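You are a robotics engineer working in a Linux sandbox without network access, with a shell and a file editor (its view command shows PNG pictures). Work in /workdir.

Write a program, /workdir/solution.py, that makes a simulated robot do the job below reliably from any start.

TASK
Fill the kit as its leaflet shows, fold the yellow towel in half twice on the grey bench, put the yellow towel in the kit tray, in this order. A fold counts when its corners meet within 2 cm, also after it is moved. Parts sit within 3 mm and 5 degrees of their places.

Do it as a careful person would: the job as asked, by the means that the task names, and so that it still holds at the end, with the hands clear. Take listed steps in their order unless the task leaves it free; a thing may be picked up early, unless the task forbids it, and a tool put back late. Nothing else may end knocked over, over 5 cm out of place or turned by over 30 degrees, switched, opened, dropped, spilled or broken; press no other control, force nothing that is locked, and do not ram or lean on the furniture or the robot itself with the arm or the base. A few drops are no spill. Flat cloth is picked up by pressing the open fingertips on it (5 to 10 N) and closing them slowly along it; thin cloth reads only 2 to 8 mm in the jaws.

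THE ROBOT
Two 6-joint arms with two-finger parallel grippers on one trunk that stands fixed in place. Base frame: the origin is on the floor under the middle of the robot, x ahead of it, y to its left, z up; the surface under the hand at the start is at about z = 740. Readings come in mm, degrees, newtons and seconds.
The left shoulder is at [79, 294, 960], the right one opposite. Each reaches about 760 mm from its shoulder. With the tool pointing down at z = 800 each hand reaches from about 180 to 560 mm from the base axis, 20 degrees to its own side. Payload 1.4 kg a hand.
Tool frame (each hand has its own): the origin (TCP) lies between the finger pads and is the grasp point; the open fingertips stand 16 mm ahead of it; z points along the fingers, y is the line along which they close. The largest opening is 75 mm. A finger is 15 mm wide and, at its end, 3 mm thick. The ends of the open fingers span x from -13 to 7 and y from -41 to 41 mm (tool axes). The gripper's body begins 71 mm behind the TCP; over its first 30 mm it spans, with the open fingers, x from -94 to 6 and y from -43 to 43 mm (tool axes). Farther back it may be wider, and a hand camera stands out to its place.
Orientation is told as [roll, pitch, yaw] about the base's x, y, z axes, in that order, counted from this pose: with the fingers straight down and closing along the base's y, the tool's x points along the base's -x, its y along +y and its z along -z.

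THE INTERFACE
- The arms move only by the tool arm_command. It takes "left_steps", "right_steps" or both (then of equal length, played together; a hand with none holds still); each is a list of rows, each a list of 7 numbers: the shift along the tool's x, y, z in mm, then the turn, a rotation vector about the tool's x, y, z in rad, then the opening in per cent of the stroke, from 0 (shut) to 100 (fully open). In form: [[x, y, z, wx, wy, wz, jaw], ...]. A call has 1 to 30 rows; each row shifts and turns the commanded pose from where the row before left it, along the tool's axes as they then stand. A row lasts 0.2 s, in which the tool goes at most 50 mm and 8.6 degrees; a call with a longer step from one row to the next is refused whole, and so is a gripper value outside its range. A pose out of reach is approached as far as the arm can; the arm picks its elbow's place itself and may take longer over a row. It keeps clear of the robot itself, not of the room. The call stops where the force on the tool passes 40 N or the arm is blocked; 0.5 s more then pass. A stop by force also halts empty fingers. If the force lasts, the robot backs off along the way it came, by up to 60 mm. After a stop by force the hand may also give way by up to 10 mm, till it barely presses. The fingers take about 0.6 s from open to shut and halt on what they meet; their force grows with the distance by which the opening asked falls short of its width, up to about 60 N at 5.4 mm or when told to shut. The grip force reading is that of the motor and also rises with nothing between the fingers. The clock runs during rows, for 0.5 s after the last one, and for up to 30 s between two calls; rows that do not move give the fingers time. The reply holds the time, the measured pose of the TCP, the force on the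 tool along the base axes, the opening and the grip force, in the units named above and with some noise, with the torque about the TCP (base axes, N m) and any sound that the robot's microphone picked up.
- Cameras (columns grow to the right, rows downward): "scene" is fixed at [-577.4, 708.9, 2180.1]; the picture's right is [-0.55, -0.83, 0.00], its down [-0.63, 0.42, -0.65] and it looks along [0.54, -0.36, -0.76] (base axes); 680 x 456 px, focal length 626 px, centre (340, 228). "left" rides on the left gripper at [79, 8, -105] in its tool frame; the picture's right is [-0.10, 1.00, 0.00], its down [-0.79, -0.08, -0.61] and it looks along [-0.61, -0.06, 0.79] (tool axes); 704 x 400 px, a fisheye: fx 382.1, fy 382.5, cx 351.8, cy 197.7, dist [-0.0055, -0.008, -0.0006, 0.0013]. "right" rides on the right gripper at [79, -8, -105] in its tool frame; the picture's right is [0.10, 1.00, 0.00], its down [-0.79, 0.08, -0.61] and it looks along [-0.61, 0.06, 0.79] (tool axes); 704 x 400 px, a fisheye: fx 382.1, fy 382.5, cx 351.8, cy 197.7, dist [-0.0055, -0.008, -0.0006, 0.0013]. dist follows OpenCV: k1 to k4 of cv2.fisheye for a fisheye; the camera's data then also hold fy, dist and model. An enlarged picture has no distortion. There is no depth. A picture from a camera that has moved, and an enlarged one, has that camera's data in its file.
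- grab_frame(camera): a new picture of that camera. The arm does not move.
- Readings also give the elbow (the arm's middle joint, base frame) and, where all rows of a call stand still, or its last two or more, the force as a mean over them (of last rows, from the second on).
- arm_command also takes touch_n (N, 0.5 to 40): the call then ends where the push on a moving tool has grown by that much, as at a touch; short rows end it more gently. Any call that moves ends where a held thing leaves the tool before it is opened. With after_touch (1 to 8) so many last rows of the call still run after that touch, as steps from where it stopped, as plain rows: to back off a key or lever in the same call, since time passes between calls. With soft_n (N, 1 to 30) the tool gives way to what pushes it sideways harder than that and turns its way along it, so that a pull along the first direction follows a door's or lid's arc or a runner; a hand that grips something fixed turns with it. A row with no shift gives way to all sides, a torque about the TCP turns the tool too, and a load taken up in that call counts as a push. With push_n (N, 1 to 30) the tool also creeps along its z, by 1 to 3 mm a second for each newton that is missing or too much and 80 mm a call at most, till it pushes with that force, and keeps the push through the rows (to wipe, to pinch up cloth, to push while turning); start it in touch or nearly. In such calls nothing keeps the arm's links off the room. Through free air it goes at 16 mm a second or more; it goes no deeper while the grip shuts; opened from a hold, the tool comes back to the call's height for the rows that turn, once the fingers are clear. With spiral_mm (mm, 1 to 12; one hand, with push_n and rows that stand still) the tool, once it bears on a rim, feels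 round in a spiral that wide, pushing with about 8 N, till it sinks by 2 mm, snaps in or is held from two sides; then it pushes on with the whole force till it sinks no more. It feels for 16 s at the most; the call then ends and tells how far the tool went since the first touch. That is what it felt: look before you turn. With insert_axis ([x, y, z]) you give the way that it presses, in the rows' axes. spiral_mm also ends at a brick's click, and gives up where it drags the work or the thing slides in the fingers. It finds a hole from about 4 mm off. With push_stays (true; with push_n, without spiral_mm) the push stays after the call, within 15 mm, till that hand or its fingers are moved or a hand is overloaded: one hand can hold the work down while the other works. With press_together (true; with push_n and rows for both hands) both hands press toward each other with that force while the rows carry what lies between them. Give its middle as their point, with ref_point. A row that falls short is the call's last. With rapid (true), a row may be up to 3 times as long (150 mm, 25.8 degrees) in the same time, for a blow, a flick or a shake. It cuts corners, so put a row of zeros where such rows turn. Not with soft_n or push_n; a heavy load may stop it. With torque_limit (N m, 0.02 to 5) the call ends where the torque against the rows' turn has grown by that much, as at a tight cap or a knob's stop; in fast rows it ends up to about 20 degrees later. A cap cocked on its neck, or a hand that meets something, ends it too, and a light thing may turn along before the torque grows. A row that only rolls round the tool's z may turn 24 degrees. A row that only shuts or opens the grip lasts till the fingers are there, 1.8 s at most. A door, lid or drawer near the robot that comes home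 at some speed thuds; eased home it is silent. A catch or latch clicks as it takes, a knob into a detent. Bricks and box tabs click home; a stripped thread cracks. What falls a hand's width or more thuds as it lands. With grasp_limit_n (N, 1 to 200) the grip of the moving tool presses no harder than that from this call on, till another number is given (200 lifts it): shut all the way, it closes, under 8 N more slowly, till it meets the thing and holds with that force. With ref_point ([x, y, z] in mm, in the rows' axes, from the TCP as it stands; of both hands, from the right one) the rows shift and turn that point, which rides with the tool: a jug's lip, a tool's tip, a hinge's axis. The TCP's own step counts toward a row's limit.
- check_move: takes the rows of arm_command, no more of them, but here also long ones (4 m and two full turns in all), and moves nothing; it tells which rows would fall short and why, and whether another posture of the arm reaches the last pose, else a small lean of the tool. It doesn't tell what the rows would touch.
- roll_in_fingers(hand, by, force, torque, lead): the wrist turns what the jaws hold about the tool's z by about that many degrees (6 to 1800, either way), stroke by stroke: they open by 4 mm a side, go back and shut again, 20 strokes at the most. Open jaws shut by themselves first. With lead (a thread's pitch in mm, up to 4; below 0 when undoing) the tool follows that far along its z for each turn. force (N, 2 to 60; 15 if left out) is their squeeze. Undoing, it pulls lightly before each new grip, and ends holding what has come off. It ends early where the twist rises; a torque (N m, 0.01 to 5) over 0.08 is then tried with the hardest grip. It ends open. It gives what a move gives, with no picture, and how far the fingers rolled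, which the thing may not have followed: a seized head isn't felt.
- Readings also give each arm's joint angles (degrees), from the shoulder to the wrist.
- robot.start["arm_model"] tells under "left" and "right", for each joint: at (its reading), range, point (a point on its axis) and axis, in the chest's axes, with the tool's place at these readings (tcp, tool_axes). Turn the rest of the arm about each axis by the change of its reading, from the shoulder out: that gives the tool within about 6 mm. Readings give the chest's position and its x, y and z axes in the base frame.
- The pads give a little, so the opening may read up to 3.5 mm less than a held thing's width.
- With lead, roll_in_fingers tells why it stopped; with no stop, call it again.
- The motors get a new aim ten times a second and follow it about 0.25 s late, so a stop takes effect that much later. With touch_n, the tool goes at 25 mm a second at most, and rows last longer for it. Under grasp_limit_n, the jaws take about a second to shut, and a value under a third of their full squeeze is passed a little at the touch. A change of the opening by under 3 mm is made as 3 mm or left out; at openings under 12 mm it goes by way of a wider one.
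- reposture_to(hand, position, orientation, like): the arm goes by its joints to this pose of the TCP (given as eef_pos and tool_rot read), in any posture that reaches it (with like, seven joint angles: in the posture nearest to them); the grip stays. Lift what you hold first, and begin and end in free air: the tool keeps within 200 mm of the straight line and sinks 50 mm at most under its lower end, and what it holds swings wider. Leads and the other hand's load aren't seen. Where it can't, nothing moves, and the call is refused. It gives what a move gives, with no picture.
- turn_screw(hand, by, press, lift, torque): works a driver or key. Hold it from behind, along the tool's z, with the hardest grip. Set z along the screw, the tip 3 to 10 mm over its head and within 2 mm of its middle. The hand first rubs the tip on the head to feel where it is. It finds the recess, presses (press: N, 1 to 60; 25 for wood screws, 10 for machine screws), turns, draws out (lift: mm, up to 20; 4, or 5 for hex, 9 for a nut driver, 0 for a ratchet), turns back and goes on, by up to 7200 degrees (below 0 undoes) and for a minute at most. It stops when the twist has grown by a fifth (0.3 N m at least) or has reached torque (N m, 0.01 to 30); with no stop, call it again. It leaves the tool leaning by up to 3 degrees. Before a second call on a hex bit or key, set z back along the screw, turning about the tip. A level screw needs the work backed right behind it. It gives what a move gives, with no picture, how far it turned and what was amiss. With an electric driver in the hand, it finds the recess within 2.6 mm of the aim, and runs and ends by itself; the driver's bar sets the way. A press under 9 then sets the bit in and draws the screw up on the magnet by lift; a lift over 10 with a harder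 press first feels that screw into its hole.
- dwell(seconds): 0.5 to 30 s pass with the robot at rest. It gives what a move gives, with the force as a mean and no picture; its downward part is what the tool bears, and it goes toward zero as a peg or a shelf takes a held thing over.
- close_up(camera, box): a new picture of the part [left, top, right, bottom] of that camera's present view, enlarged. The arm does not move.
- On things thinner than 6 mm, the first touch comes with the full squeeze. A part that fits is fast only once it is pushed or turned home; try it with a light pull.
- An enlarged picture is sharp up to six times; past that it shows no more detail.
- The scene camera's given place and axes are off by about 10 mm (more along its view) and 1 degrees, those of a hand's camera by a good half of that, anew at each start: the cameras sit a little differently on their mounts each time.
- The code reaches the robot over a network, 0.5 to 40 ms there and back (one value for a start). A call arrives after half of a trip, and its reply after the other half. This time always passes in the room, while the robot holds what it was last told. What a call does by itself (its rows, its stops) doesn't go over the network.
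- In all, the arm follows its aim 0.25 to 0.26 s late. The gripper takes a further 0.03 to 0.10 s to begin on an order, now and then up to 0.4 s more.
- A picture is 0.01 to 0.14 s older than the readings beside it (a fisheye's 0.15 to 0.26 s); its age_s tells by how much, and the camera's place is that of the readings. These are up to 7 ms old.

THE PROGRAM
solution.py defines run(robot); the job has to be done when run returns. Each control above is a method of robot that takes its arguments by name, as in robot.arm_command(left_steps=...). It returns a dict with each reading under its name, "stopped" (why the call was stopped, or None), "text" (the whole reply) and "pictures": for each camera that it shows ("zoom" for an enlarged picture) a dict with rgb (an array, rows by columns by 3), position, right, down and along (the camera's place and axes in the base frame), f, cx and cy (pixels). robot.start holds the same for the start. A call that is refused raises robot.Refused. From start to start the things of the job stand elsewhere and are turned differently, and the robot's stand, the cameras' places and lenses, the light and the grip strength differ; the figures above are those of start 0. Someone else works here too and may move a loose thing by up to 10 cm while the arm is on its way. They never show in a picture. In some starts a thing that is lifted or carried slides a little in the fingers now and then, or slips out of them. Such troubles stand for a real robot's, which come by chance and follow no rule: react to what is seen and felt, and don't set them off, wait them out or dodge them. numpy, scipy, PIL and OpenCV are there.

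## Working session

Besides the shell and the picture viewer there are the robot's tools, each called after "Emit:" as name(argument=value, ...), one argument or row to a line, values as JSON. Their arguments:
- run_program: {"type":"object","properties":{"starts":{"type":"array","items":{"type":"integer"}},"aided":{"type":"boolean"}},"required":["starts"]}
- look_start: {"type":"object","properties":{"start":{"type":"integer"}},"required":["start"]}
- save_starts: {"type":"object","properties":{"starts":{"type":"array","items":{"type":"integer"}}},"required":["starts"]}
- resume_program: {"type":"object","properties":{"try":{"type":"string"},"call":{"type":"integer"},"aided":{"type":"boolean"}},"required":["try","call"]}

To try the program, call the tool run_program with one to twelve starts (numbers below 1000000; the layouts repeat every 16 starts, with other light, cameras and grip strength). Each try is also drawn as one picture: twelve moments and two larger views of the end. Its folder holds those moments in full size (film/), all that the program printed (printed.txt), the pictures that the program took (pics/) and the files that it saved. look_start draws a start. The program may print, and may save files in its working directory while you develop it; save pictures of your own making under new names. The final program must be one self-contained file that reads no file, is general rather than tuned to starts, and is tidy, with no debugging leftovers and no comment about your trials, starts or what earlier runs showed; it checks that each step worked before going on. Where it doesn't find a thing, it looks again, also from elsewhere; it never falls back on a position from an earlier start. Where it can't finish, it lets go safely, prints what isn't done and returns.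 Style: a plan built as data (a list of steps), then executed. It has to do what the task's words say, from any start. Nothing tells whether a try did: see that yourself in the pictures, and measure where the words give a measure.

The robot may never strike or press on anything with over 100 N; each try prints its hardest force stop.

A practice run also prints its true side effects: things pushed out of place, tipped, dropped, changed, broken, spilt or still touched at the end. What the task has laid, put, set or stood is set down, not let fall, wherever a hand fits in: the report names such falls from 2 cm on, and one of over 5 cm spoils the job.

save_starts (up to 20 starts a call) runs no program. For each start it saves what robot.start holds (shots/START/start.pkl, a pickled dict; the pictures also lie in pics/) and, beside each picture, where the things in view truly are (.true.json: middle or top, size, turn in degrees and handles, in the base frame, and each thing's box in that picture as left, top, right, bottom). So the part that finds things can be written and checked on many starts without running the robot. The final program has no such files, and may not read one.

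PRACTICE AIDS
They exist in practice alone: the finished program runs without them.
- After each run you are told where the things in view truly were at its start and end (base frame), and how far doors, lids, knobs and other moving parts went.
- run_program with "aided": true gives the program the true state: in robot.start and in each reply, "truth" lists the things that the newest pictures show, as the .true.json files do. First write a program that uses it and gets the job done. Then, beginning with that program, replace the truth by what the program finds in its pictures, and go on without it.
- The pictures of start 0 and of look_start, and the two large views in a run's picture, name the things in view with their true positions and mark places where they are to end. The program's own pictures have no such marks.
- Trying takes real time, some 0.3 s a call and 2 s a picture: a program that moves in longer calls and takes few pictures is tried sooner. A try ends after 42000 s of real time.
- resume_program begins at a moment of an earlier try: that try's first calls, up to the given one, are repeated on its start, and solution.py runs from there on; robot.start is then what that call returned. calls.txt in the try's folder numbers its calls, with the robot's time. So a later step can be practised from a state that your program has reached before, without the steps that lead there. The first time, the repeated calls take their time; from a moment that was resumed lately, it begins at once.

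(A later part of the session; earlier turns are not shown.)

```bash
cd /workdir && cat src/g_towel.py src/h_cloth.py
```

```text
# ---------------------------------------------------------------- seeing the towel

TOWEL_SIDES = (315.0, 335.0)
TOWEL_SIDE = np.mean(TOWEL_SIDES)
# An outline's corners are rounded, so its diagonal falls a little short of the cloth's.
TOWEL_DIAGONAL = np.hypot(*TOWEL_SIDES) - 7
LAYER = 1.15
CELL = 2.0


@dataclass
class Corner:
    """A corner of an outline: its tip, where its two sides would meet, their angle and the heading that halves it."""

    tip: np.ndarray
    apex: np.ndarray
    angle: float
    inward: float

    @property
    def bluntness(self):
        return float((self.tip - self.apex) @ toward(self.inward))

    @property
    def doubt(self):
        """How unlike one of the towel's own corners it is."""
        return abs(self.angle - 88) / (15 if self.angle > 88 else 30) + max(self.bluntness - 6, 0) / 5


class Shape:
    """The towel's outline on the bench: points a cell apart, running anticlockwise, and its share of the open towel's area."""

    def __init__(self, mask, origin, trailing, convex, ignored):
        self.trailing = trailing
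        # White print at the hem can pass for bench and leave a notch.
        mask = cv2.morphologyEx(np.uint8(mask), cv2.MORPH_CLOSE, cv2.getStructuringElement(cv2.MORPH_ELLIPSE, (27, 27)), borderValue=0) | mask
        contours = cv2.findContours(mask, cv2.RETR_EXTERNAL, cv2.CHAIN_APPROX_NONE)[0]
        contour = max(contours, key=cv2.contourArea)
        contour = cv2.convexHull(contour, clockwise=True) if convex else contour
        points = origin + CELL * contour[:, 0, ::-1]
        run = np.cumsum(length(points - np.roll(points, 1, 0)))
        points = [np.interp(np.arange(0, run[-1], CELL), run, axis, period=run[-1]) for axis in points.T]
        self.points = ndimage.gaussian_filter1d(points, 1.2, mode="wrap").T
        self.free = ~ndimage.maximum_filter(ignored, 7)[tuple(np.int32((self.points - origin) / CELL).T)]
        self.share = cv2.contourArea(contour) * (CELL / TOWEL_SIDE) ** 2

    def depth(self, points):
        """How far inside the outline each point lies."""
        return np.array([cv2.pointPolygonTest(np.float32(self.points), point, True) for point in points.tolist()])

    def chords(self, inset):
        """Pairs of places along the trailing rim, those first that span the longest straight piece of it.

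        Cloth that has hung and been trailed ends in its own hems on that side, never in a crease.
        """
        places = grid(self.points.min(0), self.points.max(0), 3).reshape(-1, 2)
        places, chords = places[self.depth(places) > inset], []
        for outward, slack in itertools.product(self.trailing + np.arange(-76, 77, 4), (8, 20, 40, 70) if len(places) else ()):
            rim = places[places @ toward(outward) > (places @ toward(outward)).max() - slack]
            ends = rim[np.argmax(rim @ toward(outward + np.array([-65, 65])).T, 0)]
            span, depths = length(ends[1] - ends[0]), self.depth(np.linspace(*ends, 20)) - inset
            if span > 105:
                chords.append((min(span, 840 - 2 * span) - 2.5 * depths.max() + depths.min(), ends))
        return [ends for _, ends in sorted(chords, key=lambda chord: -chord[0])]

    def corners(self):
        def chord(first, last):
            return unit(np.roll(self.points, -last, 0) - np.roll(self.points, -first, 0))

        bend = wrapped(heading(chord(0, 14)) - heading(chord(-14, 0)))
        corners = []
        for k in np.flatnonzero((bend > 28) & (bend == ndimage.maximum_filter1d(bend, 31, mode="wrap"))):
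            near, before, after = np.roll(self.points, 12 - k, 0)[:25], chord(-28, -12)[k], chord(12, 28)[k]
            angle = 180 - wrapped(heading(after) - heading(before))
            inward = heading(after) + angle / 2
            apex = near[0] + before * np.linalg.lstsq(np.c_[before, after], near[-1] - near[0], rcond=0.1)[0][0]
            corners.append(Corner(near[np.argmin(near @ toward(inward))], apex, angle, inward))
        return corners

    def quadrangle(self):
        """The corners of the outline's rectangle, anticlockwise from the right end of the crease."""
        frame, size, _ = self.rectangle()
        apexes = apply(frame, raised(size / 2 * [[-1, -1], [1, -1], [1, 1], [-1, 1]]))[:, :2]
        return [Corner(self.points[np.argmin(self.points @ toward(inward))], apex, 90, inward)
                for apex, inward in zip(apexes, heading(frame[:3, 0]) + np.arange(45, 360, 90))]

    def dog_ear(self, corner):
        """How much broader the outline is at this corner than a tip that lies out can make it."""
        end = self.points[(self.points - corner.tip) @ toward(corner.inward) < 6]
        return np.ptp(end @ toward(corner.inward + 90)) - 31

    def extent(self, frame, y):
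        """Where the outline crosses the line that runs along the frame's x at this y."""
        points = apply(inverse(frame), raised(self.points))
        xs = points[abs(points[:, 1] - y) < 22, 0]
        return np.percentile(xs[xs < xs.mean()], 35), np.percentile(xs[xs > xs.mean()], 65)

    def rectangle(self):
        """The rectangle along the outline's sides: its frame, its size and how far the outline strays from it."""
        middle, size, yaw = cv2.minAreaRect(np.float32(self.points))

        def strays(values):
            x, y, _ = apply(inverse(pose(raised(values[:2]), yawed(values[2]))), raised(self.points[self.free])).T
            return outside(abs(x) - values[3] / 2, abs(y) - values[4] / 2)

        usual = self.trailing + wrapped(yaw - self.trailing, 90)
        size = size[::-1] if round((yaw - usual) / 90) % 2 else size
        best = least_squares(strays, [*middle, usual, *size], loss="cauchy", f_scale=2.0).x
        return pose(raised(best[:2]), yawed(best[2])), best[3:], abs(strays(best)).max()


def local_mean(values, mask, spread):
    weights = cv2.GaussianBlur(np.float32(mask), (0, 0), spread / CELL)
    return cv2.GaussianBlur(np.float32(values * mask), (0, 0), spread / CELL) / (weights + 1e-9)


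def towel_cells(work, view, cells, steepness):
    """Which cells of the bench this picture shows, and which of them the towel covers."""
    for order, frame in known_frames(work, None).items():
        view.hide(body_points(order.kind, frame, 3), 2)
    for arm in work.arms:
        for hull in gripper_hulls(arm.width) + [arm.outline(0)[-12:-4]]:
            if apply(inverse(view.frame) @ arm.tool, hull)[:, 2].min() > 40:
                view.hide(apply(arm.tool, hull), 6)
        for middle in arm.balls(arm.tool[None])[0, -7:]:
            if apply(inverse(view.frame), middle)[2] > 70:
                view.hide(middle + 55 * np.r_[view.frame[:3, :2].T, -view.frame[:3, :2].T], 6)
    pixels, picture = view.project(cells), balanced(work, view)
    colours = sample(picture, pixels)
    seen = (sample(view.clear, pixels) > 0.99) & (unit(view.eye - cells)[..., 2] > steepness)
    seen &= work.leaflet_room(cells) > 4
    view.hide(tray_box(work.tray), 3)
    off_tray, off_bench = sample(view.clear, pixels) > 0.99, cells[..., 0] < BENCH[0, 0] + 4
    on_bench = seen & off_tray & ~off_bench
    saturation = length(chroma(colours)) * seen
    dyed = on_bench & (saturation > 0.55 * np.median(np.r_[saturation[on_bench & (saturation > 0.33)], 0.6]))
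    dyed = cv2.morphologyEx(np.uint8(dyed), cv2.MORPH_OPEN, np.ones((3, 3))) > 0
    away = ndimage.distance_transform_edt(~dyed) * CELL
    red, green, blue = np.moveaxis(colours, -1, 0)
    white = np.zeros_like(dyed)
    for channel, brightest in zip((green, blue), picture.max((0, 1))[1:]):
        bench = local_mean(channel, on_bench & (away > 12), 20)
        white |= on_bench & (away < 22) & (channel > np.clip((bench + brightest) / 2, 1.06 * bench, 1.22 * bench))
    # The tray's wood is yellowish too, but pale where it is lit; the floor is as red as the towel's print.
    yellowness = np.maximum(green - blue, (red - green) * ~off_bench) * seen
    cloth = dyed | white | (~on_bench & (yellowness > 0.62 * np.median(np.r_[yellowness[yellowness > 0.5], [0.8] * 500])))
    mended = cv2.morphologyEx(np.uint8(cloth), cv2.MORPH_CLOSE, cv2.getStructuringElement(cv2.MORPH_ELLIPSE, (31, 15)), borderValue=0)
    return seen, cloth | (seen & off_bench & (mended > 0))


def see_towel(work, level=2.0, convex=False, beyond=None):
    """Look at the towel from above, first where it is expected, till all its outline is seen.

    With the frame `beyond` the right hand stays where it is, and only the cloth ahead of that frame counts.
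    """
    cells = raised(grid(*BENCH + [[-64, 4], [-4, -4]], CELL), level)
    ignored = np.zeros(cells.shape[:2], bool) if beyond is None else apply(inverse(beyond), cells)[..., 0] < 0
    unknown = (work.leaflet_room(cells) > 12) & (parts_room(work, cells, None) > 40) & ~ignored
    mask, votes = np.zeros(cells.shape[:2], bool), np.zeros(cells.shape[:2])
    wanted = work.towel_area
    for _ in range(10):
        wanted = wanted[work.random.permutation(len(wanted))[:80]]
        arm = work.left
        if beyond is None:
            arm = min(work.arms, key=lambda arm: length(wanted.mean(0) + [0, 200, 0] - arm.shoulder))
            work.park(work.other(arm))
        if not work.face(arm, wanted, border=14, within=650, steepness=0.72).any() and mask.any():
            break
        work.tag = 'towel'
        seen, cloth = towel_cells(work, work.look(arm), cells, 0.55)
        votes, unknown = votes + 2 * cloth - seen, unknown & ~seen
        mask = ndimage.binary_fill_holes(ndimage.binary_closing(votes > 0, iterations=2)) & ~ignored
        labels, _ = ndimage.label(ndimage.binary_opening(mask, iterations=2))
        sizes = np.bincount(labels.ravel(), minlength=2)[1:] * CELL ** 2
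        mask = (labels == np.argmax(sizes) + 1) & (sizes.max() > 2500)
        away = ndimage.distance_transform_edt(~mask) * CELL * mask.any()
        if (unknown & ~mask & (away < 7)).sum() < 10:
            break
        wanted = cells[unknown & (away < 70)]
    if not mask.any():
        raise Failure("the towel is nowhere to be seen")
    work.towel = Shape(mask, cells[0, 0, :2], work.towel_trailing, convex, ignored)
    work.towel_area = cells[(away > 10) & (away < 20)]
    VIEWS[-1].update(shape=work.towel.points)
    show(work)


# ---------------------------------------------------------------- handling cloth

PINCH_FORCE, PINCH_SPAN, PINCH_INSET = 7.0, 58.0, 36.0
# Turns of a hand about the axes of a hanger, those that disturb the cloth least coming first.
NUDGE_COST = np.array([1, 0.3, 1.3])
NUDGES = np.array(sorted(itertools.product(range(-72, 73, 8), repeat=3), key=lambda angles: length(NUDGE_COST * angles)))
IMPOSSIBLE = 1000


def tip_pose(place, axes):
    """The hand's pose with the lowest edge of its fingertips at this place."""
    drop = np.minimum(axes[..., 2, 0] * 7, axes[..., 2, 0] * -13)
    return pose(place - FINGERTIP * axes[..., 2] - drop[..., None] * UP, axes)


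def hand_room(work, arm, tools, opening=20.0):
    """How freely the hand can take each pose; negative where it cannot."""
    room = np.minimum(arm.slack(tools) - 2, arm.body_room(tools) - 8)
    shape = hand_points(arm, opening)
    points, margin = apply_each(tools[room > 0], shape), np.where(shape[:, 2] > -20, -10, 8)
    rooms = [points[..., 2] - margin, work.leaflet_room(points) - 10, work.tray_room(points) - margin / 2,
             parts_room(work, points, None) - 4]
    room[room > 0] = np.minimum(room[room > 0], np.min(rooms, (0, 2), initial=10))
    return room


def cheapest(choices):
    """Given each hand's poses with their costs: the best set in which the arms keep apart, and its cost."""
    picks = {arm: np.argsort(costs)[:90] for arm, (_, costs) in choices.items()}
    tools, costs = ([choices[arm][column][pick] for arm, pick in picks.items()] for column in (0, 1))
    total = costs[0]
    if len(choices) == 2:
        total = np.add.outer(*costs) + crowding(arms_apart(*zip(choices, tools)) / 3 - 7)
    best = np.unravel_index(np.argmin(total), total.shape)
    return {arm: poses[k] for arm, poses, k in zip(choices, tools, best)}, total[best]


def crowding(room):
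    """The cost of having so little room."""
    return 5 * np.maximum(5 - room, 0) + IMPOSSIBLE * (room <= 0)


def eased(work, tools, bar=np.eye(4)):
    """The poses nearest to these that the hands can take with their fingertips in the same places."""
    for count, enough in ((1, 15), (300, IMPOSSIBLE), (len(NUDGES), np.inf)):
        turns = bar[:3, :3] @ turn(np.radians(NUDGES[:count])) @ bar[:3, :3].T
        choices = {}
        for arm, tool in tools.items():
            poses = pose(apply(tool, FINGERTIP * UP), turns @ tool[:3, :3]) @ pose(-FINGERTIP * UP)
            choices[arm] = poses, length(NUDGES[:count] * NUDGE_COST) + crowding(hand_room(work, arm, poses))
        best, cost = cheapest(choices)
        if cost < enough:
            break
    return best


def glide(work, stations, step, rest=0, bar=np.eye(4)):
    """Take the fingertips through these sets of poses, the hands turning only as far as they must."""
    path = [{arm: arm.aim for arm in stations[0]}]
    for station in stations:
        tools = eased(work, station, bar)
        if max(gap(path[-1][arm], tools[arm])[1] for arm in tools) > 12:
            path.append(eased(work, {arm: blend(path[-1][arm], tools[arm], 0.5) for arm in tools}, bar))
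        path.append(tools)
    work.move({arm: [tools[arm] for tools in path[1:]] for arm in path[0]}, step, rest)
    if max(gap(arm.tool, tool)[0] for arm, tool in path[-1].items()) > 35:
        raise Failure("the hands did not get where they were sent")


def pinches(work, arm, place, axes, yaws):
    """Poses with their costs for a pinch along one of the headings `axes`, the middle one for choice.

    The hand faces roughly one of the `yaws`.
    """
    axis, yaw, lean = (values.ravel() for values in np.meshgrid(axes, yaws, np.arange(-30, 55, 3)))
    tools = tip_pose(place, hand_axes(axis + 90 * np.sign(wrapped(yaw - axis)), lean))
    room = np.minimum(hand_room(work, arm, tools, 55), arm.slack(shifted(tools, 40 * UP)))
    return tools, abs(lean) + 1.7 * abs(axis - np.mean(axes)) + 12 * abs(arm.angles_for(tools)[:, 5]) + crowding(room)


def plan_pinch(work, places, axes, yaws, play=0, hands=None):
    """The best hands and poses for pinches at one or two places on the bench, or None."""
    places, slews = raised(places), np.arange(-play, play + 1, 10)
    places[:, 2] = TRAY_FLOOR * (work.tray_room(places + UP) < 0)
    teams = [arms for arms in itertools.permutations(hands or work.arms, len(places))
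             if (places[0] - places[-1]) @ (arms[0].shoulder - arms[-1].shoulder) >= 0]
    plans = [cheapest({arm: pinches(work, arm, place, axis + slews, yaw)
                       for arm, place, axis, yaw in zip(arms, places, axes, yaws)}) for arms in teams]
    tools, cost = min(plans, key=lambda plan: plan[1])
    return tools if cost < IMPOSSIBLE else None


def holds(arm):
    return arm.squeeze > 1.2 and arm.width > 1.5


def hover(work, tools, opening):
    """Bring the open hands over these poses, each from its own side."""
    for arm in work.arms:
        if arm not in tools:
            work.park(arm)
    above = eased(work, {arm: work.outward(arm, shifted(tools[arm], 85 * UP), 120 * (len(tools) - 1)) for arm in tools})
    for arm in sorted(above, key=work.is_parked):
        arm.jaw = opening
        work.reach(arm, above[arm], 120)
    work.move({arm: [shifted(tool, 55 * UP)] for arm, tool in tools.items()}, step=20, rest=1)


def pinch(work, tools, opening=PINCH_SPAN, tolerance=20):
    """Press the open fingertips on the cloth and gather it into a ridge; a hand that misses tries again, opened wider."""
    hover(work, tools, opening)
    for _ in range(3):
        near = {arm: shifted(tool, 10 * UP) for arm, tool in tools.items()}
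        work.move({arm: [tool] for arm, tool in near.items()}, step=20, rest=1)
        work.settle(near, tolerance)
        work.move({arm: [shifted(arm.aim, -9 * UP)] for arm in tools}, step=6)
        log('touch', *[(inverse(t) @ a.tool @ pose(16 * UP))[:3, 3] - 16 * UP for a, t in tools.items()], SETTLE[-3:])
        work.bear_down(tools, PINCH_FORCE)
        log('press', *[(inverse(t) @ a.tool @ pose(16 * UP))[:3, 3] - 16 * UP for a, t in tools.items()])
        clamp(work, tools)
        tools = {arm: tool for arm, tool in tools.items() if not holds(arm)}
        if not tools:
            return
        full(work, *tools)
        work.move({arm: [shifted(tool, 25 * UP)] for arm, tool in tools.items()}, step=12)
        work.set_jaws({arm: STROKE for arm in tools})
    raise Failure("the fingers did not catch the cloth")


def work_jaws(work, arms, opening, anchor=None):
    """Take the jaws slowly to this opening; the finger nearer to the point `anchor` stays in its place."""
    count, paths, openings = int(max(abs(arm.jaw - opening) for arm in arms) / 4.4) + 1, {}, {}
    for arm in arms:
        way = arm.aim[:3, 1] * [1, 1, abs(arm.aim[2, 1]) > 0.4]
        way *= 0 if anchor is None else np.sign(way @ (anchor - arm.aim[:3, 3]))
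        openings[arm] = [*np.linspace(arm.jaw, opening, count)[1:], opening, opening]
        paths[arm] = [shifted(arm.aim, (arm.jaw - jaw) / 2 * way) for jaw in openings[arm]]
    work.follow(paths, openings, grasp_limit_n=9)


def clamp(work, arms, anchor=None):
    """Shut the jaws gently on the cloth, and harder where it resists."""
    work_jaws(work, arms, 0, anchor)
    log('pinch', *[(a.hand[0], a.width) for a in arms])
    wads = {arm: 0 for arm in arms if arm.width > 7}
    if wads:
        work.set_jaws(wads, grasp_limit_n=35)
        log('wad', *[a.width for a in wads])


class Hanger:
    """The hands that hold the cloth, moved as one rigid bar.

    The bar's frame lies midway between the fingertips, with y along the bar; the cloth trails along x.
    """

    def __init__(self, work, arms, trailing):
        tips = [apply(arm.tool, FINGERTIP * UP) for arm in arms]
        if len(tips) == 2:
            trailing += wrapped(heading(tips[0] - tips[1]) + 90 - trailing, 180)
        self.work = work
        self.frame = pose(raised(np.mean(tips, 0)), yawed(trailing))
        self.hands = {arm: inverse(at_height(self.frame, tip[2])) @ arm.tool for arm, tip in zip(arms, tips)}
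        self.sides = {arm: np.sign(round(apply(hand, FINGERTIP * UP)[1])) for arm, hand in self.hands.items()}

    @property
    def place(self):
        return self.frame[:2, 3]

    @property
    def loaded(self):
        return all(map(holds, self.hands))

    def go(self, frames, step=25.0, rest=0):
        """Carry the bar through these frames."""
        spans = [(*ends, int(max(np.divide(gap(*ends), (170, 35)))) + 1) for ends in zip([self.frame, *frames], frames)]
        frames = [blend(first, second, (k + 1) / count) for first, second, count in spans for k in range(count)]
        glide(self.work, [{arm: frame @ hand for arm, hand in self.hands.items()} for frame in frames], step, rest, frames[-1])
        self.frame = frames[-1]

    def widen(self, distance):
        self.hands = {arm: shifted(hand, [0, self.sides[arm] * distance / 2, 0]) for arm, hand in self.hands.items()}

    def tighten(self):
        """Draw the hands apart till the cloth holds them back; returns how far apart they are then."""
        for _ in range(10):
            self.widen(24)
            self.go([self.frame], 6, 1)
            asked, span = (length(np.subtract(*(apply(tool, FINGERTIP * UP) for tool in tools)))
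                           for tools in (self.hands.values(), [arm.tool for arm in self.hands]))
            if asked - span > 11 or not self.loaded:
                break
        log('taut', asked, span)
        self.widen(span - asked - 3)
        return span

    def shake(self, swings):
        """Flap the hanging cloth, which throws open what is turned in."""
        paths = {arm: [shifted(arm.aim, x * self.frame[:3, 0]) for x in (*swings, *[0] * 8)] for arm in self.hands}
        self.work.follow(paths, rapid=True)

    def trail(self, end, stations, step):
        """Trail the cloth onto the bench toward the frame `end`; a station is a distance from it, a height and a tilt."""
        frames = [end @ twist([x, 0, z, 0, -tilt, 0]) for x, z, tilt in stations]
        self.go(frames[:1], 22, 4)
        log('bar', tips(self.work, levelled(self.frame)), rel(levelled(self.frame)))
        say(self.work, 'hung')
        self.go(frames[1:], step, 1)
        say(self.work, 'laid')
        self.work.expect_towel(end, [-50, -180], [stations[0][1] + 20, 180])

    def withdraw(self):
        """Rise from the cloth and feel that none of it has stayed between the fingers."""
        self.widen(90)
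        self.go([at_height(levelled(self.frame), 110)])
        self.work.set_jaws({arm: 0 for arm in self.hands}, grasp_limit_n=200)
        say(self.work, 'free')
        if any(map(holds, self.hands)):
            raise Failure("the cloth clings to the fingers")

    def lay_out(self, end, hang, run):
        """Lay out cloth that hangs that far down over the distance `run`, and smooth out the pinched ridges.

        The hands come down toward the cloth, so that a drooping corner is not tucked under; that leaves a pleat.
        """
        self.work.hangings += 1
        beyond = end @ pose([40, 0, 0])
        tools = {arm: beyond @ hand for arm, hand in self.hands.items()}
        tools, _ = cheapest({arm: pinches(self.work, arm, raised(apply(tool, FINGERTIP * UP)),
                                          heading(tool[:3, 1]) + np.arange(-60, 61, 10), heading(tool[:3, 1]) - 90)
                             for arm, tool in tools.items()})
        log('release', told(tools))
        self.hands = {arm: inverse(beyond) @ tool for arm, tool in tools.items()}
        stations = [(run, hang + 30), (run - 30, hang - 10), (0.8 * hang, 0.75 * hang), (0.48 * hang, 0.45 * hang), (20, 55)]
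        self.trail(end, [(min(x, run), z, 0) for x, z in stations], 25)
        self.widen(-16)
        self.go([end @ pose([30, 0, 36]), end @ pose([60, 0, 3])], 7)
        self.work.bear_down(self.hands, 4)
        work_jaws(self.work, self.hands, STROKE, apply(end, [hang, 0, 0]))
        say(self.work, 'open')
        self.go([end @ pose(45 * UP)], 12)
        self.withdraw()

    def double(self, end, hang, run, tilt):
        """Lift cloth by its middle till its halves hang together, and draw it down flat over the distance `run`.

        The ends brush the bench for a long way first, so that no corner is tucked under.
        """
        self.go([at_height(self.frame, z) for z in (60, hang + 35)], 15)
        log('lifted', told({arm: arm.tool for arm in self.hands}), tips(self.work, levelled(self.frame)), rel(levelled(self.frame)))
        self.go([end @ pose([run, 0, hang + 30])], 22)
        stations = [(run, hang + 12, 0), (run - 20, hang - 3, 0), (run - 75, hang - 27, 0.2), (20, 18, 1), (0, 9, 1)]
        self.trail(end, np.array(stations) * [1, 1, tilt], 15)


def smooth(work, tips, slack, middle):
    """Draw two opposite corners of the open towel apart by `slack`, and brush their tips outward and flat.

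    The corner that lies nearer to the point `middle` goes farther.
    """
    ways = unit(tips - tips[::-1])
    axis = heading(ways[0])
    tools = plan_pinch(work, tips - 34 * ways, [axis] * 2, [(axis - 90, axis + 90)] * 2, 60)
    if tools is None:
        raise Failure("the towel's corners cannot be reached")
    log('smooth', told(tools), round(slack))
    draws = np.clip(slack / 2 + ways @ (middle - tips.mean(0)), 0, slack)

    def station(distances, z):
        shifts = raised(np.c_[distances] * ways, z)
        return eased(work, {arm: shifted(tool, shift) for (arm, tool), shift in zip(tools.items(), shifts)})

    def pressing(distances):
        return {arm: arm.preloaded(tool, -5 * UP) for arm, tool in station(distances, 0).items()}

    hover(work, tools, 0)
    for stations in ([station(0, 15), station(0, 2), pressing(0), pressing(0), pressing(draws)],
                     [station(draws + x, z) for x, z in ((0, 6), (30, 5), (28, 1))] + [pressing(draws + 28)]):
        work.move({arm: [poses[arm] for poses in stations] for arm in tools}, step=8, rest=1)
        say(work, 'stroked')
    glide(work, [station(draws + 28, z) for z in (20, 90)], 20)
```

```bash
cd /workdir && cat src/i_fold.py src/j_plan.py
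```

```text
# ---------------------------------------------------------------- folding the towel

MOST_HANGINGS = 26


def ahead(work, x, y, yaw=0.0):
    """The frame on the bench that faces as the robot does, so far ahead and to the left of the point between its shoulders."""
    return pose(raised((work.left.shoulder + work.right.shoulder) / 2), yawed(work.facing)) @ pose([x, y, 0], yawed(yaw))


def open_ground(work):
    """How far ahead the middle of the open towel has to lie, to be clear of the bench's edge."""
    return max(apply(inverse(ahead(work, 0, 0)), raised(BENCH[0]))[0] * 0.75 + 240, 360)


def slide_tray(work, goal):
    """Take the tray by its side wall and slide it to this pose."""
    arm, wall = work.right, np.array([-15, TRAY_WALL / 2 - TRAY_HALF[1], 11])
    work.park(work.left)
    for _ in range(4):
        refind_tray(work, arm)
        distance, angle = gap(work.tray, goal)
        if distance < 12 and angle < 5:
            return
        leans = np.arange(-20, 45, 4)
        grips = tip_pose(wall, hand_axes(0, leans))
        room = np.min([hand_room(work, arm, tray @ grips, 30) for tray in (work.tray, goal)], 0)
        grip = grips[np.argmax(np.minimum(room, 1) - 0.01 * abs(leans))]
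        arm.jaw = 30
        work.swing(arm, shifted(work.tray @ grip, 35 * UP))
        work.move({arm: [work.tray @ grip]}, step=10)
        work.set_jaws({arm: 0}, grasp_limit_n=40)
        if arm.width > TRAY_WALL / 3:
            work.move({arm: [goal @ grip]}, step=12, rest=1)
            work.settle({arm: goal @ grip}, 4)
            work.bear_down([arm], 0)
            work.tray = levelled(arm.tool @ inverse(grip))
        work.set_jaws({arm: 30})
        work.move({arm: [shifted(arm.tool, 50 * UP)]}, step=15)
    raise Failure("the tray would not slide")


def make_room(work):
    """Slide the tray to the right, out of the way of the towel."""
    y = np.clip(ahead(work, 380, -400)[1, 3], BENCH[0, 1] + 0.75 * TRAY_HALF[1], 0)
    slide_tray(work, pose([0, y, 0]))


def trail_out(work):
    """Lift the towel by the corner that stands out most, or failing that anywhere, and trail it out across the bench.

    What only the right hand can reach is just brought over to the left one.
    """
    shape = work.towel
    middle = shape.points.mean(0)
    corners = sorted(shape.corners(), key=lambda corner: corner.doubt - length(corner.tip - middle) / 20 + work.random.uniform())
    spots = [(corner.tip, corner.inward) for corner in corners] + [(tip, heading(middle - tip)) for tip in shape.points[::30]]
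    for arm, (tip, inward) in itertools.product(work.arms, spots):
        side = np.sign(wrapped(inward - work.facing))
        tools = plan_pinch(work, [tip + 46 * toward(inward)], [inward], [inward - 90 * side], 40, [arm])
        if tools:
            break
    else:
        raise Failure("the towel cannot be reached")
    log('trail', told(tools), tip, round(inward))
    pinch(work, tools)
    hanger, hang = Hanger(work, tools, inward), 1.28 * TOWEL_SIDE
    end = ahead(work, 370, -110, 90) if side > 0 else ahead(work, 430, 400, -105)
    hanger.go([at_height(blend(hanger.frame, end @ pose([hang, 0, 0]), 0.4), 180)])
    hanger.lay_out(end, hang, hang + 50)


def hang_out(work, tools, inward):
    """Lift the towel by two spots of its rim, stretch it and lay it down again, toward the robot or away from it."""
    pinch(work, tools)
    hanger, hang = Hanger(work, tools, inward), TOWEL_SIDE - 50
    middle = ahead(work, open_ground(work), 50, 180 * (abs(wrapped(inward - work.facing)) > 90))
    hanger.go([at_height(blend(hanger.frame, middle, share), share * (hang + 70)) for share in (0.35, 1)])
    middle = work.outward(work.left, middle, max(hanger.tighten() / 2 - 150, 0))
    hanger.lay_out(middle @ pose([-105, 0, 0]), hang, hang + 50)


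def rim_grips(work):
    """Pinches for both hands on the towel's trailing rim, with the heading from them into the cloth; or None."""
    for ends in work.towel.chords(PINCH_INSET)[:40]:
        inward = heading(ends[1] - ends[0]) + 90
        slant = wrapped(inward - work.facing, 180)
        tools = abs(slant) < 70 and plan_pinch(work, ends, [inward - 12, inward + 12], [work.facing + slant] * 2, 50)
        if tools:
            log('pair', ends.round().ravel(), round(length(ends[1] - ends[0])), round(inward), told(tools))
            return tools, inward
    return None


def leeway(work):
    """By how much a flaw in the outline is forgiven, once it has outlasted many hangings."""
    return 1.5 * max(work.hangings - MOST_HANGINGS / 2, 0)


def lies_open(work):
    """Whether all four corners of the towel lie out, whatever pleats are left where it was held."""
    first, *trailed, last = work.towel.quadrangle()
    breadth = min(length(trailed[0].tip - trailed[1].tip) - 12, length(first.tip - last.tip))
    return work.towel.share > 0.72 and breadth > TOWEL_SIDE - 55 - leeway(work)


def spread_towel(work):
    """Lift the towel and lay it out again till it lies open; where that gets nowhere, begin afresh from a corner."""
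    see_towel(work)
    in_vain = 0
    while work.hangings < MOST_HANGINGS:
        grips = work.towel.share > 0.32 and in_vain < 3 and rim_grips(work)
        if grips:
            hang_out(work, *grips)
        else:
            trail_out(work)
        see_towel(work)
        if lies_open(work):
            return
        in_vain = in_vain + (work.towel.share < 0.7) if grips else 0
        mark(work)
    raise Failure("the towel would not lie open")


def smooth_towel(work):
    """Draw the open towel flat along its diagonals, till its outline is the full rectangle.

    A corner that stays turned in lies under the cloth, where no stroke reaches it.
    """
    strokes = np.zeros(2)
    while True:
        corners = work.towel.quadrangle()
        tips = np.array([corner.tip for corner in corners])
        slacks = TOWEL_DIAGONAL - length(tips[:2] - tips[2:])
        dog_ears = np.reshape([work.towel.dog_ear(corner) > leeway(work) for corner in corners], (2, 2)).any(0)
        log('slacks', slacks[:2], [round(work.towel.dog_ear(corner)) for corner in corners])
        if max(slacks.max() - 2, slacks.mean() + 2, work.towel.rectangle()[2]) < 10 + leeway(work) and not dog_ears.any():
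            closeups(work)
            return
        if strokes.sum() == 4 or (dog_ears * strokes > (slacks > 30)).any():
            raise Failure("the towel does not lie flat")
        diagonal = np.argmax(slacks + 15 * dog_ears - 5 * strokes)
        smooth(work, tips[diagonal::2], max(slacks[diagonal] + 6, 0), ahead(work, open_ground(work), 50)[:2, 3])
        strokes[diagonal] += 1
        see_towel(work)


def fold_once(work):
    """Lift the towel by its middle line with both hands and lay it down doubled, the crease toward the robot."""
    frame, size, _ = work.towel.rectangle()
    width, depth = TOWEL_SIDES if size[1] < TOWEL_SIDE - 2 else TOWEL_SIDES[::-1]
    places, axis = [], heading(frame[:3, 0])
    # The second fold will push the upper right corner out a little, so that one is left short.
    for y, allowance in ((36 - width / 2, 3), (width / 2 - 36, 0)):
        held, trailed = work.towel.extent(frame, y)
        # What is missing of the length lies mostly in pleats where the towel was held.
        places.append(apply(frame, [(held + trailed) / 2 - (depth - trailed + held) / 4 + allowance, y, 0]))
    tools = plan_pinch(work, places, [axis] * 2, [(axis - 90, axis + 90)] * 2, 10)
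    if tools is None:
        raise Failure("the open towel cannot be reached")
    pinch(work, tools, 50, 2)
    log('F1', told(tools), tips(work, frame), rel(frame))
    work.towel_size = np.array([depth / 2, width])
    hanger = Hanger(work, work.arms, work.facing)
    hanger.widen(8)
    end = ahead(work, open_ground(work) / 2 + 105, 10)
    hanger.double(end, depth / 2 - 20, 225, 40)
    work.set_jaws({arm: 18 for arm in work.arms})
    hanger.go([end @ twist([-35, 0, 35, 0, -40, 0])], 12)
    hanger.withdraw()


def raise_ridge(work):
    """Pinch the doubled towel at the middle of its crease and draw that back, which raises a ridge through both layers.

    A pinch anywhere else would catch only the upper layer.
    """
    arm, (frame, (width, _), _) = work.right, work.towel.rectangle()
    bite, *stations = ({arm: frame @ tip_pose([x - width / 2, 2, z], hand_axes(0, 15))} for x, z in ((16, 0), (16, 36), (-24, 36)))
    log('F2', told(bite), rel(frame))
    pinch(work, bite, 56, 2)
    glide(work, stations, 9, 1)
    work_jaws(work, [arm], 40)
    log('ridge', tips(work, frame)[1], rel(frame))
    full(work, arm)
    work.move({arm: [shifted(arm.aim, 60 * UP)]}, step=15)
    see_towel(work, 3.0)
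    if work.towel.rectangle()[1][1] > work.towel_size[1] - 45:
        raise Failure("no ridge has risen")


def way_in(work, distance, z):
    """Where the right hand holds the folded towel at this distance from its place in the bay."""
    return work.tray @ pose(BAY_MIDDLE + [12, distance - 56, z], yawed(90))


def fold_again(work):
    """Lift the doubled towel by its ridge and lay it down doubled again, the new crease toward the tray.

    The crease is left standing up, so that the fingers can take all four layers again.
    """
    arm, (frame, size, _), (width, depth) = work.right, work.towel.rectangle(), work.towel_size
    end, leans = way_in(work, 228, 3), np.arange(0, 41, 4)
    start = end @ pose([205, 0, 140], yawed(-90))
    grips = tip_pose([16, 3, 11], hand_axes(0, leans))
    room = np.min([hand_room(work, arm, place @ grips) for place in (frame, start)], 0)
    grip = frame @ grips[np.argmax(np.minimum(room, 3) - 0.01 * leans)]
    hover(work, {arm: grip}, 62)
    work.move({arm: [grip]}, 9, 1)
    work.settle({arm: grip})
    full(work, arm)
    clamp(work, [arm])
    log('grip', told({arm: grip}), tips(work, frame)[1], rel(frame))
    full(work, arm)
    if arm.width < 2.5 * LAYER:
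        raise Failure("the fingers did not catch both layers")
    work.towel_size = np.array([depth / 2, width])
    hanger = Hanger(work, [arm], heading(frame[:3, 1]))
    hanger.double(end, size[1] / 2 + 3, 205, 0)
    hanger.go([end], 4, 1)
    full(work, arm)
    work_jaws(work, [arm], 12)
    arm.jaw = 40
    hanger.go([end @ twist([-2, 0, 9, 0, -18, 0])], 5, 1)
    full(work, arm)


def check_fold(work):
    """See that the towel's outline is the rectangle that the first fold should have left."""
    see_towel(work, 3.0)
    _, size, stray = work.towel.rectangle()
    closeups(work)
    if abs(size - work.towel_size).max() > 14 or stray > 12:
        raise Failure("the towel's corners do not meet")


def check_stack(work):
    """See that the twice folded towel has straight and square edges where it lies free of the right hand."""
    hand = pose(raised(apply(work.right.tool, FINGERTIP * UP)), yawed(work.towel_trailing))
    see_towel(work, 5.0, beyond=hand @ pose([45, 0, 0]))
    _, size, stray = work.towel.rectangle()
    closeups(work)
    if abs(size - work.towel_size)[1] > 14 or stray > 12:
        raise Failure("the towel's corners do not meet")


def stow_towel(work):
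    """Take the folded towel by its crease and draw it over the tray's wall into the bay."""
    arm = work.right
    work.park(work.left)
    full(work, arm)
    work.move({arm: [shifted(arm.aim, -4 * UP)]})
    clamp(work, [arm])
    full(work, arm)
    if not holds(arm):
        raise Failure("the fingers did not catch the folded towel")
    hanger = Hanger(work, [arm], heading(way_in(work, 0, 0)[:3, 0]))
    hanger.go([way_in(work, *station) for station in ((240, 50), (205, 86), (135, 86), (65, 58), (0, 24))], 12, 1)
    work_jaws(work, hanger.hands, 20, hanger.frame[:3, 3] - 100 * UP)
    hanger.go([hanger.frame @ pose([-x, 0, z]) for x, z in ((40, 20), (65, 58))], 8)
    say(work, 'out')
    work.expect_towel(work.tray @ pose(BAY_MIDDLE, yawed(90)), [-130, -120], [130, 120])


def check_tray(work):
    """See that the towel lies inside the tray's bay, still folded."""
    for _ in range(3):
        see_towel(work, TRAY_FLOOR + 5, convex=True)
        _, size, stray = work.towel.rectangle()
        inside = abs(apply(inverse(work.tray), raised(work.towel.points)) - BAY_MIDDLE).max() < TRAY_HALF[1]
        closeups(work)
        if inside and max(*abs(size - work.towel_size), stray) < 18:
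            return
    raise Failure("the towel does not lie folded in the bay")


def fetch_tray(work):
    """Slide the tray back to where it was found."""
    if gap(work.tray, np.eye(4))[0] > 12:
        slide_tray(work, np.eye(4))


# ---------------------------------------------------------------- the plan

def let_go(work):
    """Lower whatever the hands hold, release it and rise clear."""
    for arm in work.arms:
        arm.forget_command()
    laden = [arm for arm in work.arms if holds(arm)]
    if laden:
        overhang = BENCH[0, 0] + 150 - min(arm.tool[0, 3] for arm in laden)
        if work.towel is not None and overhang > 0:
            busy = [arm for arm in work.arms if not work.is_parked(arm)]
            work.move({arm: [shifted(arm.tool, [overhang, 0, 10])] for arm in busy or laden}, step=20)
        lowered = {arm: [at_height(arm.tool, min(arm.tool[2, 3], GRIP_HEIGHT - PAD_AHEAD))] for arm in laden}
        work.move(lowered, step=10, touch_n=12)
        work.set_jaws({arm: arm.width + JAW_SPARE if work.towel is None else 60 for arm in laden})
    low = [arm for arm in work.arms if arm.tool[2, 3] < 80]
    if low:
        work.move({arm: [drawn_back(arm.tool), at_height(work.outward(arm, drawn_back(arm.tool), 60 * (len(low) - 1)), 110)]
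                   for arm in low}, step=12)
    part_arms(work)


def part_arms(work):
    """Take the arms apart in small steps, each the way that gains most room."""
    shifts = 30 * np.array(list(itertools.product((-1, 0, 1), (-1, 0, 1), (0, 1))))
    for arm, other in [work.arms, work.arms[::-1]] * 5:
        tools = shifted(arm.tool, shifts)
        room = arms_apart((arm, tools), (other, other.tool[None]))[:, 0]
        if room.min() > 20:
            return
        work.move({arm: [tools[np.argmax(room - crowding(hand_room(work, arm, tools)))]]}, step=15)


def clear_hands(work):
    for arm in work.arms:
        work.park(arm)


@dataclass(frozen=True)
class Step:
    """One step of the plan. When it fails, the work is taken up again `back` steps before it."""

    task: str
    action: Callable
    arguments: tuple = ()
    back: int = 0
    tries: int = 2


JOB = [
    Step("find the kit tray", find_tray),
    Step("calibrate the left arm", calibrate_arm, ("left",)),
    Step("calibrate the right arm", calibrate_arm, ("right",)),
    Step("find the leaflet", find_leaflet),
    Step("read the leaflet", read_leaflet, back=1),
    Step("find the kit's parts", find_parts),
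    Step("put the ink jars in their pockets", fill_pockets, ("jar",), back=1, tries=3),
    Step("put the stamps in their pockets", fill_pockets, ("stamp",), back=2, tries=3),
    Step("check the kit", check_kit, back=3, tries=3),
    Step("slide the tray aside", make_room),
    Step("spread the towel", spread_towel, tries=8),
    Step("smooth the towel", smooth_towel, back=1, tries=12),
    Step("fold the towel once", fold_once, back=2, tries=5),
    Step("check the first fold", check_fold, back=3, tries=6),
    Step("raise a ridge across the doubled towel", raise_ridge, back=1, tries=5),
    Step("fold the towel again", fold_again, back=5, tries=5),
    Step("check the second fold", check_stack, back=6, tries=6),
    Step("put the towel in the tray", stow_towel, back=7, tries=6),
    Step("check the towel in the tray", check_tray, back=8, tries=4),
]
TIDYING = [
    Step("slide the tray back", fetch_tray),
    Step("take the hands clear", clear_hands),
]


def execute(work, plan):
    """Work through the plan; returns the steps that are left undone."""
    position, failures = 0, Counter()
    while position < len(plan):
        step = plan[position]
        try:
            step.action(work, *step.arguments)
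            position += 1
        except (Failure, work.robot.Refused) as trouble:
            print(f"Trouble in the step '{step.task}': {trouble}.")
            let_go(work)
            failures[step] += 1
            if failures[step] == step.tries:
                break
            position -= step.back
    return plan[position:]


def run(robot):
    work = Workplace(robot)
    undone = execute(work, JOB) + execute(work, TIDYING)
    print("Not done: " + "; ".join(step.task for step in undone) if undone else "The job is done.")
```

Emit:
resume_program(
  try="159_start0",
  call=359,
  aided=true,
)

```text
start 0: the program ran to its end; ended at 1116 s after 142 calls; force stops 0; side effects: none; picture: runs/160_start0/film.png
truly, at the start (base frame, mm): red plum stamp middle [372.0, -189.0, 760.0], turned 6.0 degrees; blue wave stamp middle [398.0, -303.0, 760.0], turned 167.0 degrees; green pine stamp middle [606.0, -168.0, 760.0], turned 37.0 degrees; purple iris stamp middle [316.0, -292.0, 760.0], turned 147.0 degrees; red ink jar middle [464.0, -340.0, 760.0], turned 137.0 degrees; blue ink jar middle [444.0, -231.0, 760.0], turned 59.0 degrees; green ink jar middle [509.0, -223.0, 760.0], turned 87.0 degrees; yellow towel middle [476.0, 320.0, 761.0], its own corners [[503.0, 335.0, 741.0], [512.0, 238.0, 748.0], [498.0, 262.0, 789.0], [377.0, 364.0, 741.0]], 28% lying open; grey bench top [585.0, 180.0, 740.0], turned 90.0 degrees; kit tray top [499.0, -5.0, 745.0], turned 90.0 degrees; kit tray middle [445.0, -5.0, 753.0], turned -90.0 degrees
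truly, at the end (base frame, mm): red plum stamp middle [314.0, -277.0, 765.0], turned -91.0 degrees; blue wave stamp middle [313.0, -329.0, 765.0], turned -91.0 degrees; green pine stamp middle [313.0, -381.0, 765.0], turned -91.0 degrees; red ink jar middle [365.0, -292.0, 765.0], turned 119.0 degrees; blue ink jar middle [364.0, -356.0, 765.0], turned 130.0 degrees; green ink jar middle [363.0, -421.0, 765.0], turned 92.0 degrees; yellow towel middle [503.0, -352.0, 750.0], its own corners [[581.0, -284.0, 746.0], [572.0, -267.0, 746.0], [576.0, -269.0, 747.0], [549.0, -294.0, 750.0]], 26% lying open; grey bench top [585.0, 180.0, 740.0], turned 90.0 degrees; kit tray top [502.0, -358.0, 745.0], turned 89.0 degrees; kit leaflet middle [786.0, 47.0, 873.0], turned -83.0 degrees; kit tray middle [448.0, -357.0, 753.0], turned -91.0 degrees
```

```bash
cd /workdir && cut -c1-260 runs/160_start0/out.txt | head -80; ls runs/160_start0 runs/160_start0/pics | head -80
```

```text
362: shape 0.94 [-18. 17.] 176 [306. 321.] 13 [17, 4, -8, 6] [[126,-149,4],[-188,-146,2],[-160,187,1],[111,140,1]]
362: pair [-123. 146. -147. -109.] 256 -5 ['l', 73, 0, 0, 'r', -83, -9, 0]
368: touch [-4.4 2.7 -1.4] [1.1 -5.5 -0.8] [5.6]
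369: press [-7.1 3.6 -1.2] [0. -6.9 0.2]
370: STOP stopped in row 8 right hand: the held thing left the tool; the commanded pose is now the measured one
371: STOP stopped in row 3 right hand: the held thing left the tool; the commanded pose is now the measured one
372: pinch 'l', 2.6 'r', 2.2
374: taut 286.32 268.09
374: before [[3,-163,91],[-3,-162,328],[1,160,324],[-9,149,105]]
376: A None 825.0 [2.5, 2.2] [[12,-163,91],[-3,-162,327],[0,161,325],[-5,151,103]]
378: B None 828.4 [2.5, 2.2] [[24,-166,89],[-3,-161,325],[-1,161,322],[-5,149,100]]
380: D None 833.3 [2.5, 2.2] [[67,-169,96],[-4,-162,326],[-1,161,321],[37,145,98]]
382: C None 837.0 [2.5, 2.2] [[36,-171,93],[-2,-162,328],[-1,162,321],[-11,138,96]]
383: release ['l', 79, 0, 0, 'r', -77, 0, 0]
384: bar [[-1., 130., 304.], [1., -131., 304.]] [[-9,-169,56],[-3,-160,292],[9,156,288],[1,151,64]]
384: hung 2.5/12.9N z304 2.2/12.5N z304 [[205,-118,56],[212,-109,292],[225,207,288],[217,202,64]]
385: laid 2.5/11.9N z54 2.2/11.7N z54 [[149,-119,3],[-99,-112,46],[-88,211,35],[118,178,1]]
388: open 74.9/0.0N z3 74.8/0.1N z2 [[149,-119,3],[-75,-109,1],[-109,216,3],[117,178,1]]
391: free 0.0/45.0N z111 0.0/46.3N z111 [[150,-120,3],[-90,-112,1],[-128,199,4],[114,176,1]]
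398: shape 0.77 [31. 45.] 0 [238. 329.] 39 [[150,-120,3],[-90,-112,1],[-128,199,4],[114,176,1]]
398: slacks [80.2 36.3] [-13, -15, 35, -11]
398: smooth ['r', -39, 0, 0, 'l', -39, 15, 0] 86
402: stroked 0.0/45.9N z4 0.0/46.2N z2 [[144,-105,3],[-100,-132,4],[-114,191,3],[118,180,1]]
403: stroked 0.0/46.0N z4 0.0/46.1N z-0 [[184,-88,3],[-110,-138,1],[-129,188,1],[131,199,1]]
411: shape 0.88 [27. 52.] 3 [291. 326.] 24 [-9, 14, 11, 14] [[184,-88,3],[-110,-138,1],[-129,188,1],[128,199,1]]
411: slacks [17. 43.5] [-11, -12, 8, -12]
411: FAIL the towel does not lie flat
412: CP next 12 x t 911.1 1007
419: touch [1.5 -0.8 -2.2] [-0.1 -0.2 -2.1] [5.6, 5.6, 0.8]
420: press [1.7 -0.7 -0.8] [-0.8 0.6 -1.1]
421: STOP stopped in row 3 left hand: the held thing left the tool; the commanded pose is now the measured one
422: STOP stopped in row 6 left hand: the held thing left the tool; the commanded pose is now the measured one
423: pinch 'r', 2.4 'l', 2.2
423: F1 ['r', 93, 0, 0, 'l', 93, 0, 0] [[-4., 133., 1.], [-6., -133., 1.]] [[127,-160,3],[-138,-175,1],[-143,161,2],[101,135,1]]
424: lifted ['l', 94, 1, 0, 'r', 93, 0, -8] [[-1., 138., 171.], [-2., -136., 169.]] [[14,-151,29],[-20,-161,28],[-13,173,39],[-12,156,55]]
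426: bar [[-3., 136., 148.], [-2., -138., 141.]] [[21,-151,4],[-10,-160,1],[-18,174,14],[-14,158,29]]
426: hung 2.2/12.0N z148 2.4/29.2N z141 [[154,-139,4],[123,-148,1],[117,186,14],[121,170,29]]
427: laid 2.0/12.0N z6 2.4/29.7N z5 [[44,-145,5],[47,-155,1],[47,181,1],[25,161,2]]
431: free 0.0/45.6N z109 0.0/42.4N z108 [[44,-145,5],[47,-155,1],[47,181,1],[25,161,2]]
432: CP next 13 x t 962.7 1068
436: shape 0.48 [-29. 14.] -2 [153. 335.] 10 [3, 1, 9, 15] [[44,-145,5],[47,-155,1],[47,181,1],[25,161,2]]
438: CP next 14 x t 977.1 1076
438: F2 ['r', -2, 15, 0] [[79,-156,5],[82,-166,1],[69,170,1],[48,149,2]]
444: touch [0. 0.1 -2.] [0.8, 2.6, 1.5]
445: press [1.2 0.5 -1.5]
446: STOP stopped in row 9 right hand: the held thing left the tool; the commanded pose is now the measured one
447: pinch 'r', 4.6
449: ridge [-102. 1. 37.] [[52,-122,5],[56,-132,1],[46,136,1],[21,118,2]]
455: shape 0.41 [-61. 15.] 0 [157. 283.] 15 [4, 4, 7, 15] [[18,-110,5],[22,-120,1],[22,148,1],[-3,131,2]]
456: CP next 15 x t 1020.3 1123
463: pinch 'r', 4.6
463: grip ['r', 0, 36, 0] [17. 3. 15.] [[81,-122,6],[82,-128,1],[80,131,1],[55,113,2]]
465: lifted ['r', 0, 35, -1] [[555., 224., 201.], [-1., 0., 178.]] [[-21,-61,44],[-14,-57,29],[-5,-58,31],[-2,-33,52]]
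467: bar [[546., 342., 201.], [-1., 2., 162.]] [[-24,-59,27],[-18,-56,13],[-3,-58,15],[-1,-32,36]]
467: hung 0.0/46.0N z201 4.6/12.4N z162 [132,1,27] [[-3,6,-14],[-1,21,-12],[-27,23,9]] SPREAD 37
468: laid 0.0/45.9N z201 4.6/13.3N z18 [135,-63,1] [[-10,21,0],[-4,20,1],[-27,3,5]] SPREAD 29
474: CP next 16 x t 1057.7 1178
478: shape 0.15 [57. -84.] 88 [97. 154.] 7 [1, 5, 11, -3] [137,-60,1] [[-10,22,0],[-4,21,1],[-27,3,5]] SPREAD 29
483: CP next 17 x t 1074.9 1188
488: pinch 'r', 4.9
492: out 0.0/45.1N z203 20.3/0.0N z87 [136,-279,6] [[-9,17,0],[-5,15,1],[-32,-10,4]] SPREAD 37
493: CP next 18 x t 1102.8 1223
496: shape 0.25 [55. -345.] 90 [168. 156.] 6 [4, 9, 8, 5] [136,-279,6] [[-9,17,0],[-5,15,1],[-32,-10,4]] SPREAD 37
501: CP next 19 x t 1116.4 1232
501: real time 1232
runs/160_start0:
calls.txt
cp412.pkl
cp432.pkl
cp438.pkl
cp456.pkl
cp474.pkl
cp483.pkl
cp493.pkl
cp501.pkl
film
film.png
out.txt
pics
printed.txt
solution.py
views.pkl

runs/160_start0/pics:
414_left.json
414_left.png
428_zoom.json
428_zoom.png
430_zoom.json
430_zoom.png
432_zoom.json
432_zoom.png
434_zoom.json
434_zoom.png
437_zoom.json
437_zoom.png
449_left.json
449_left.png
452_left.json
452_left.png
463_left.json
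463_left.png
466_left.json
466_left.png
492_left.json
492_left.png
493_zoom.json
493_zoom.png
507_right.json
507_right.png
512_left.json
512_left.png
520_right.json
520_right.png
522_right.json
522_right.png
528_right.json
528_right.png
531_right.json
531_right.png
536_left.json
536_left.png
537_zoom.json
537_zoom.png
540_zoom.json
540_zoom.png
544_right.json
544_right.png
548_right.json
548_right.png
555_right.json
555_right.png
556_zoom.json
556_zoom.png
559_zoom.json
559_zoom.png
```

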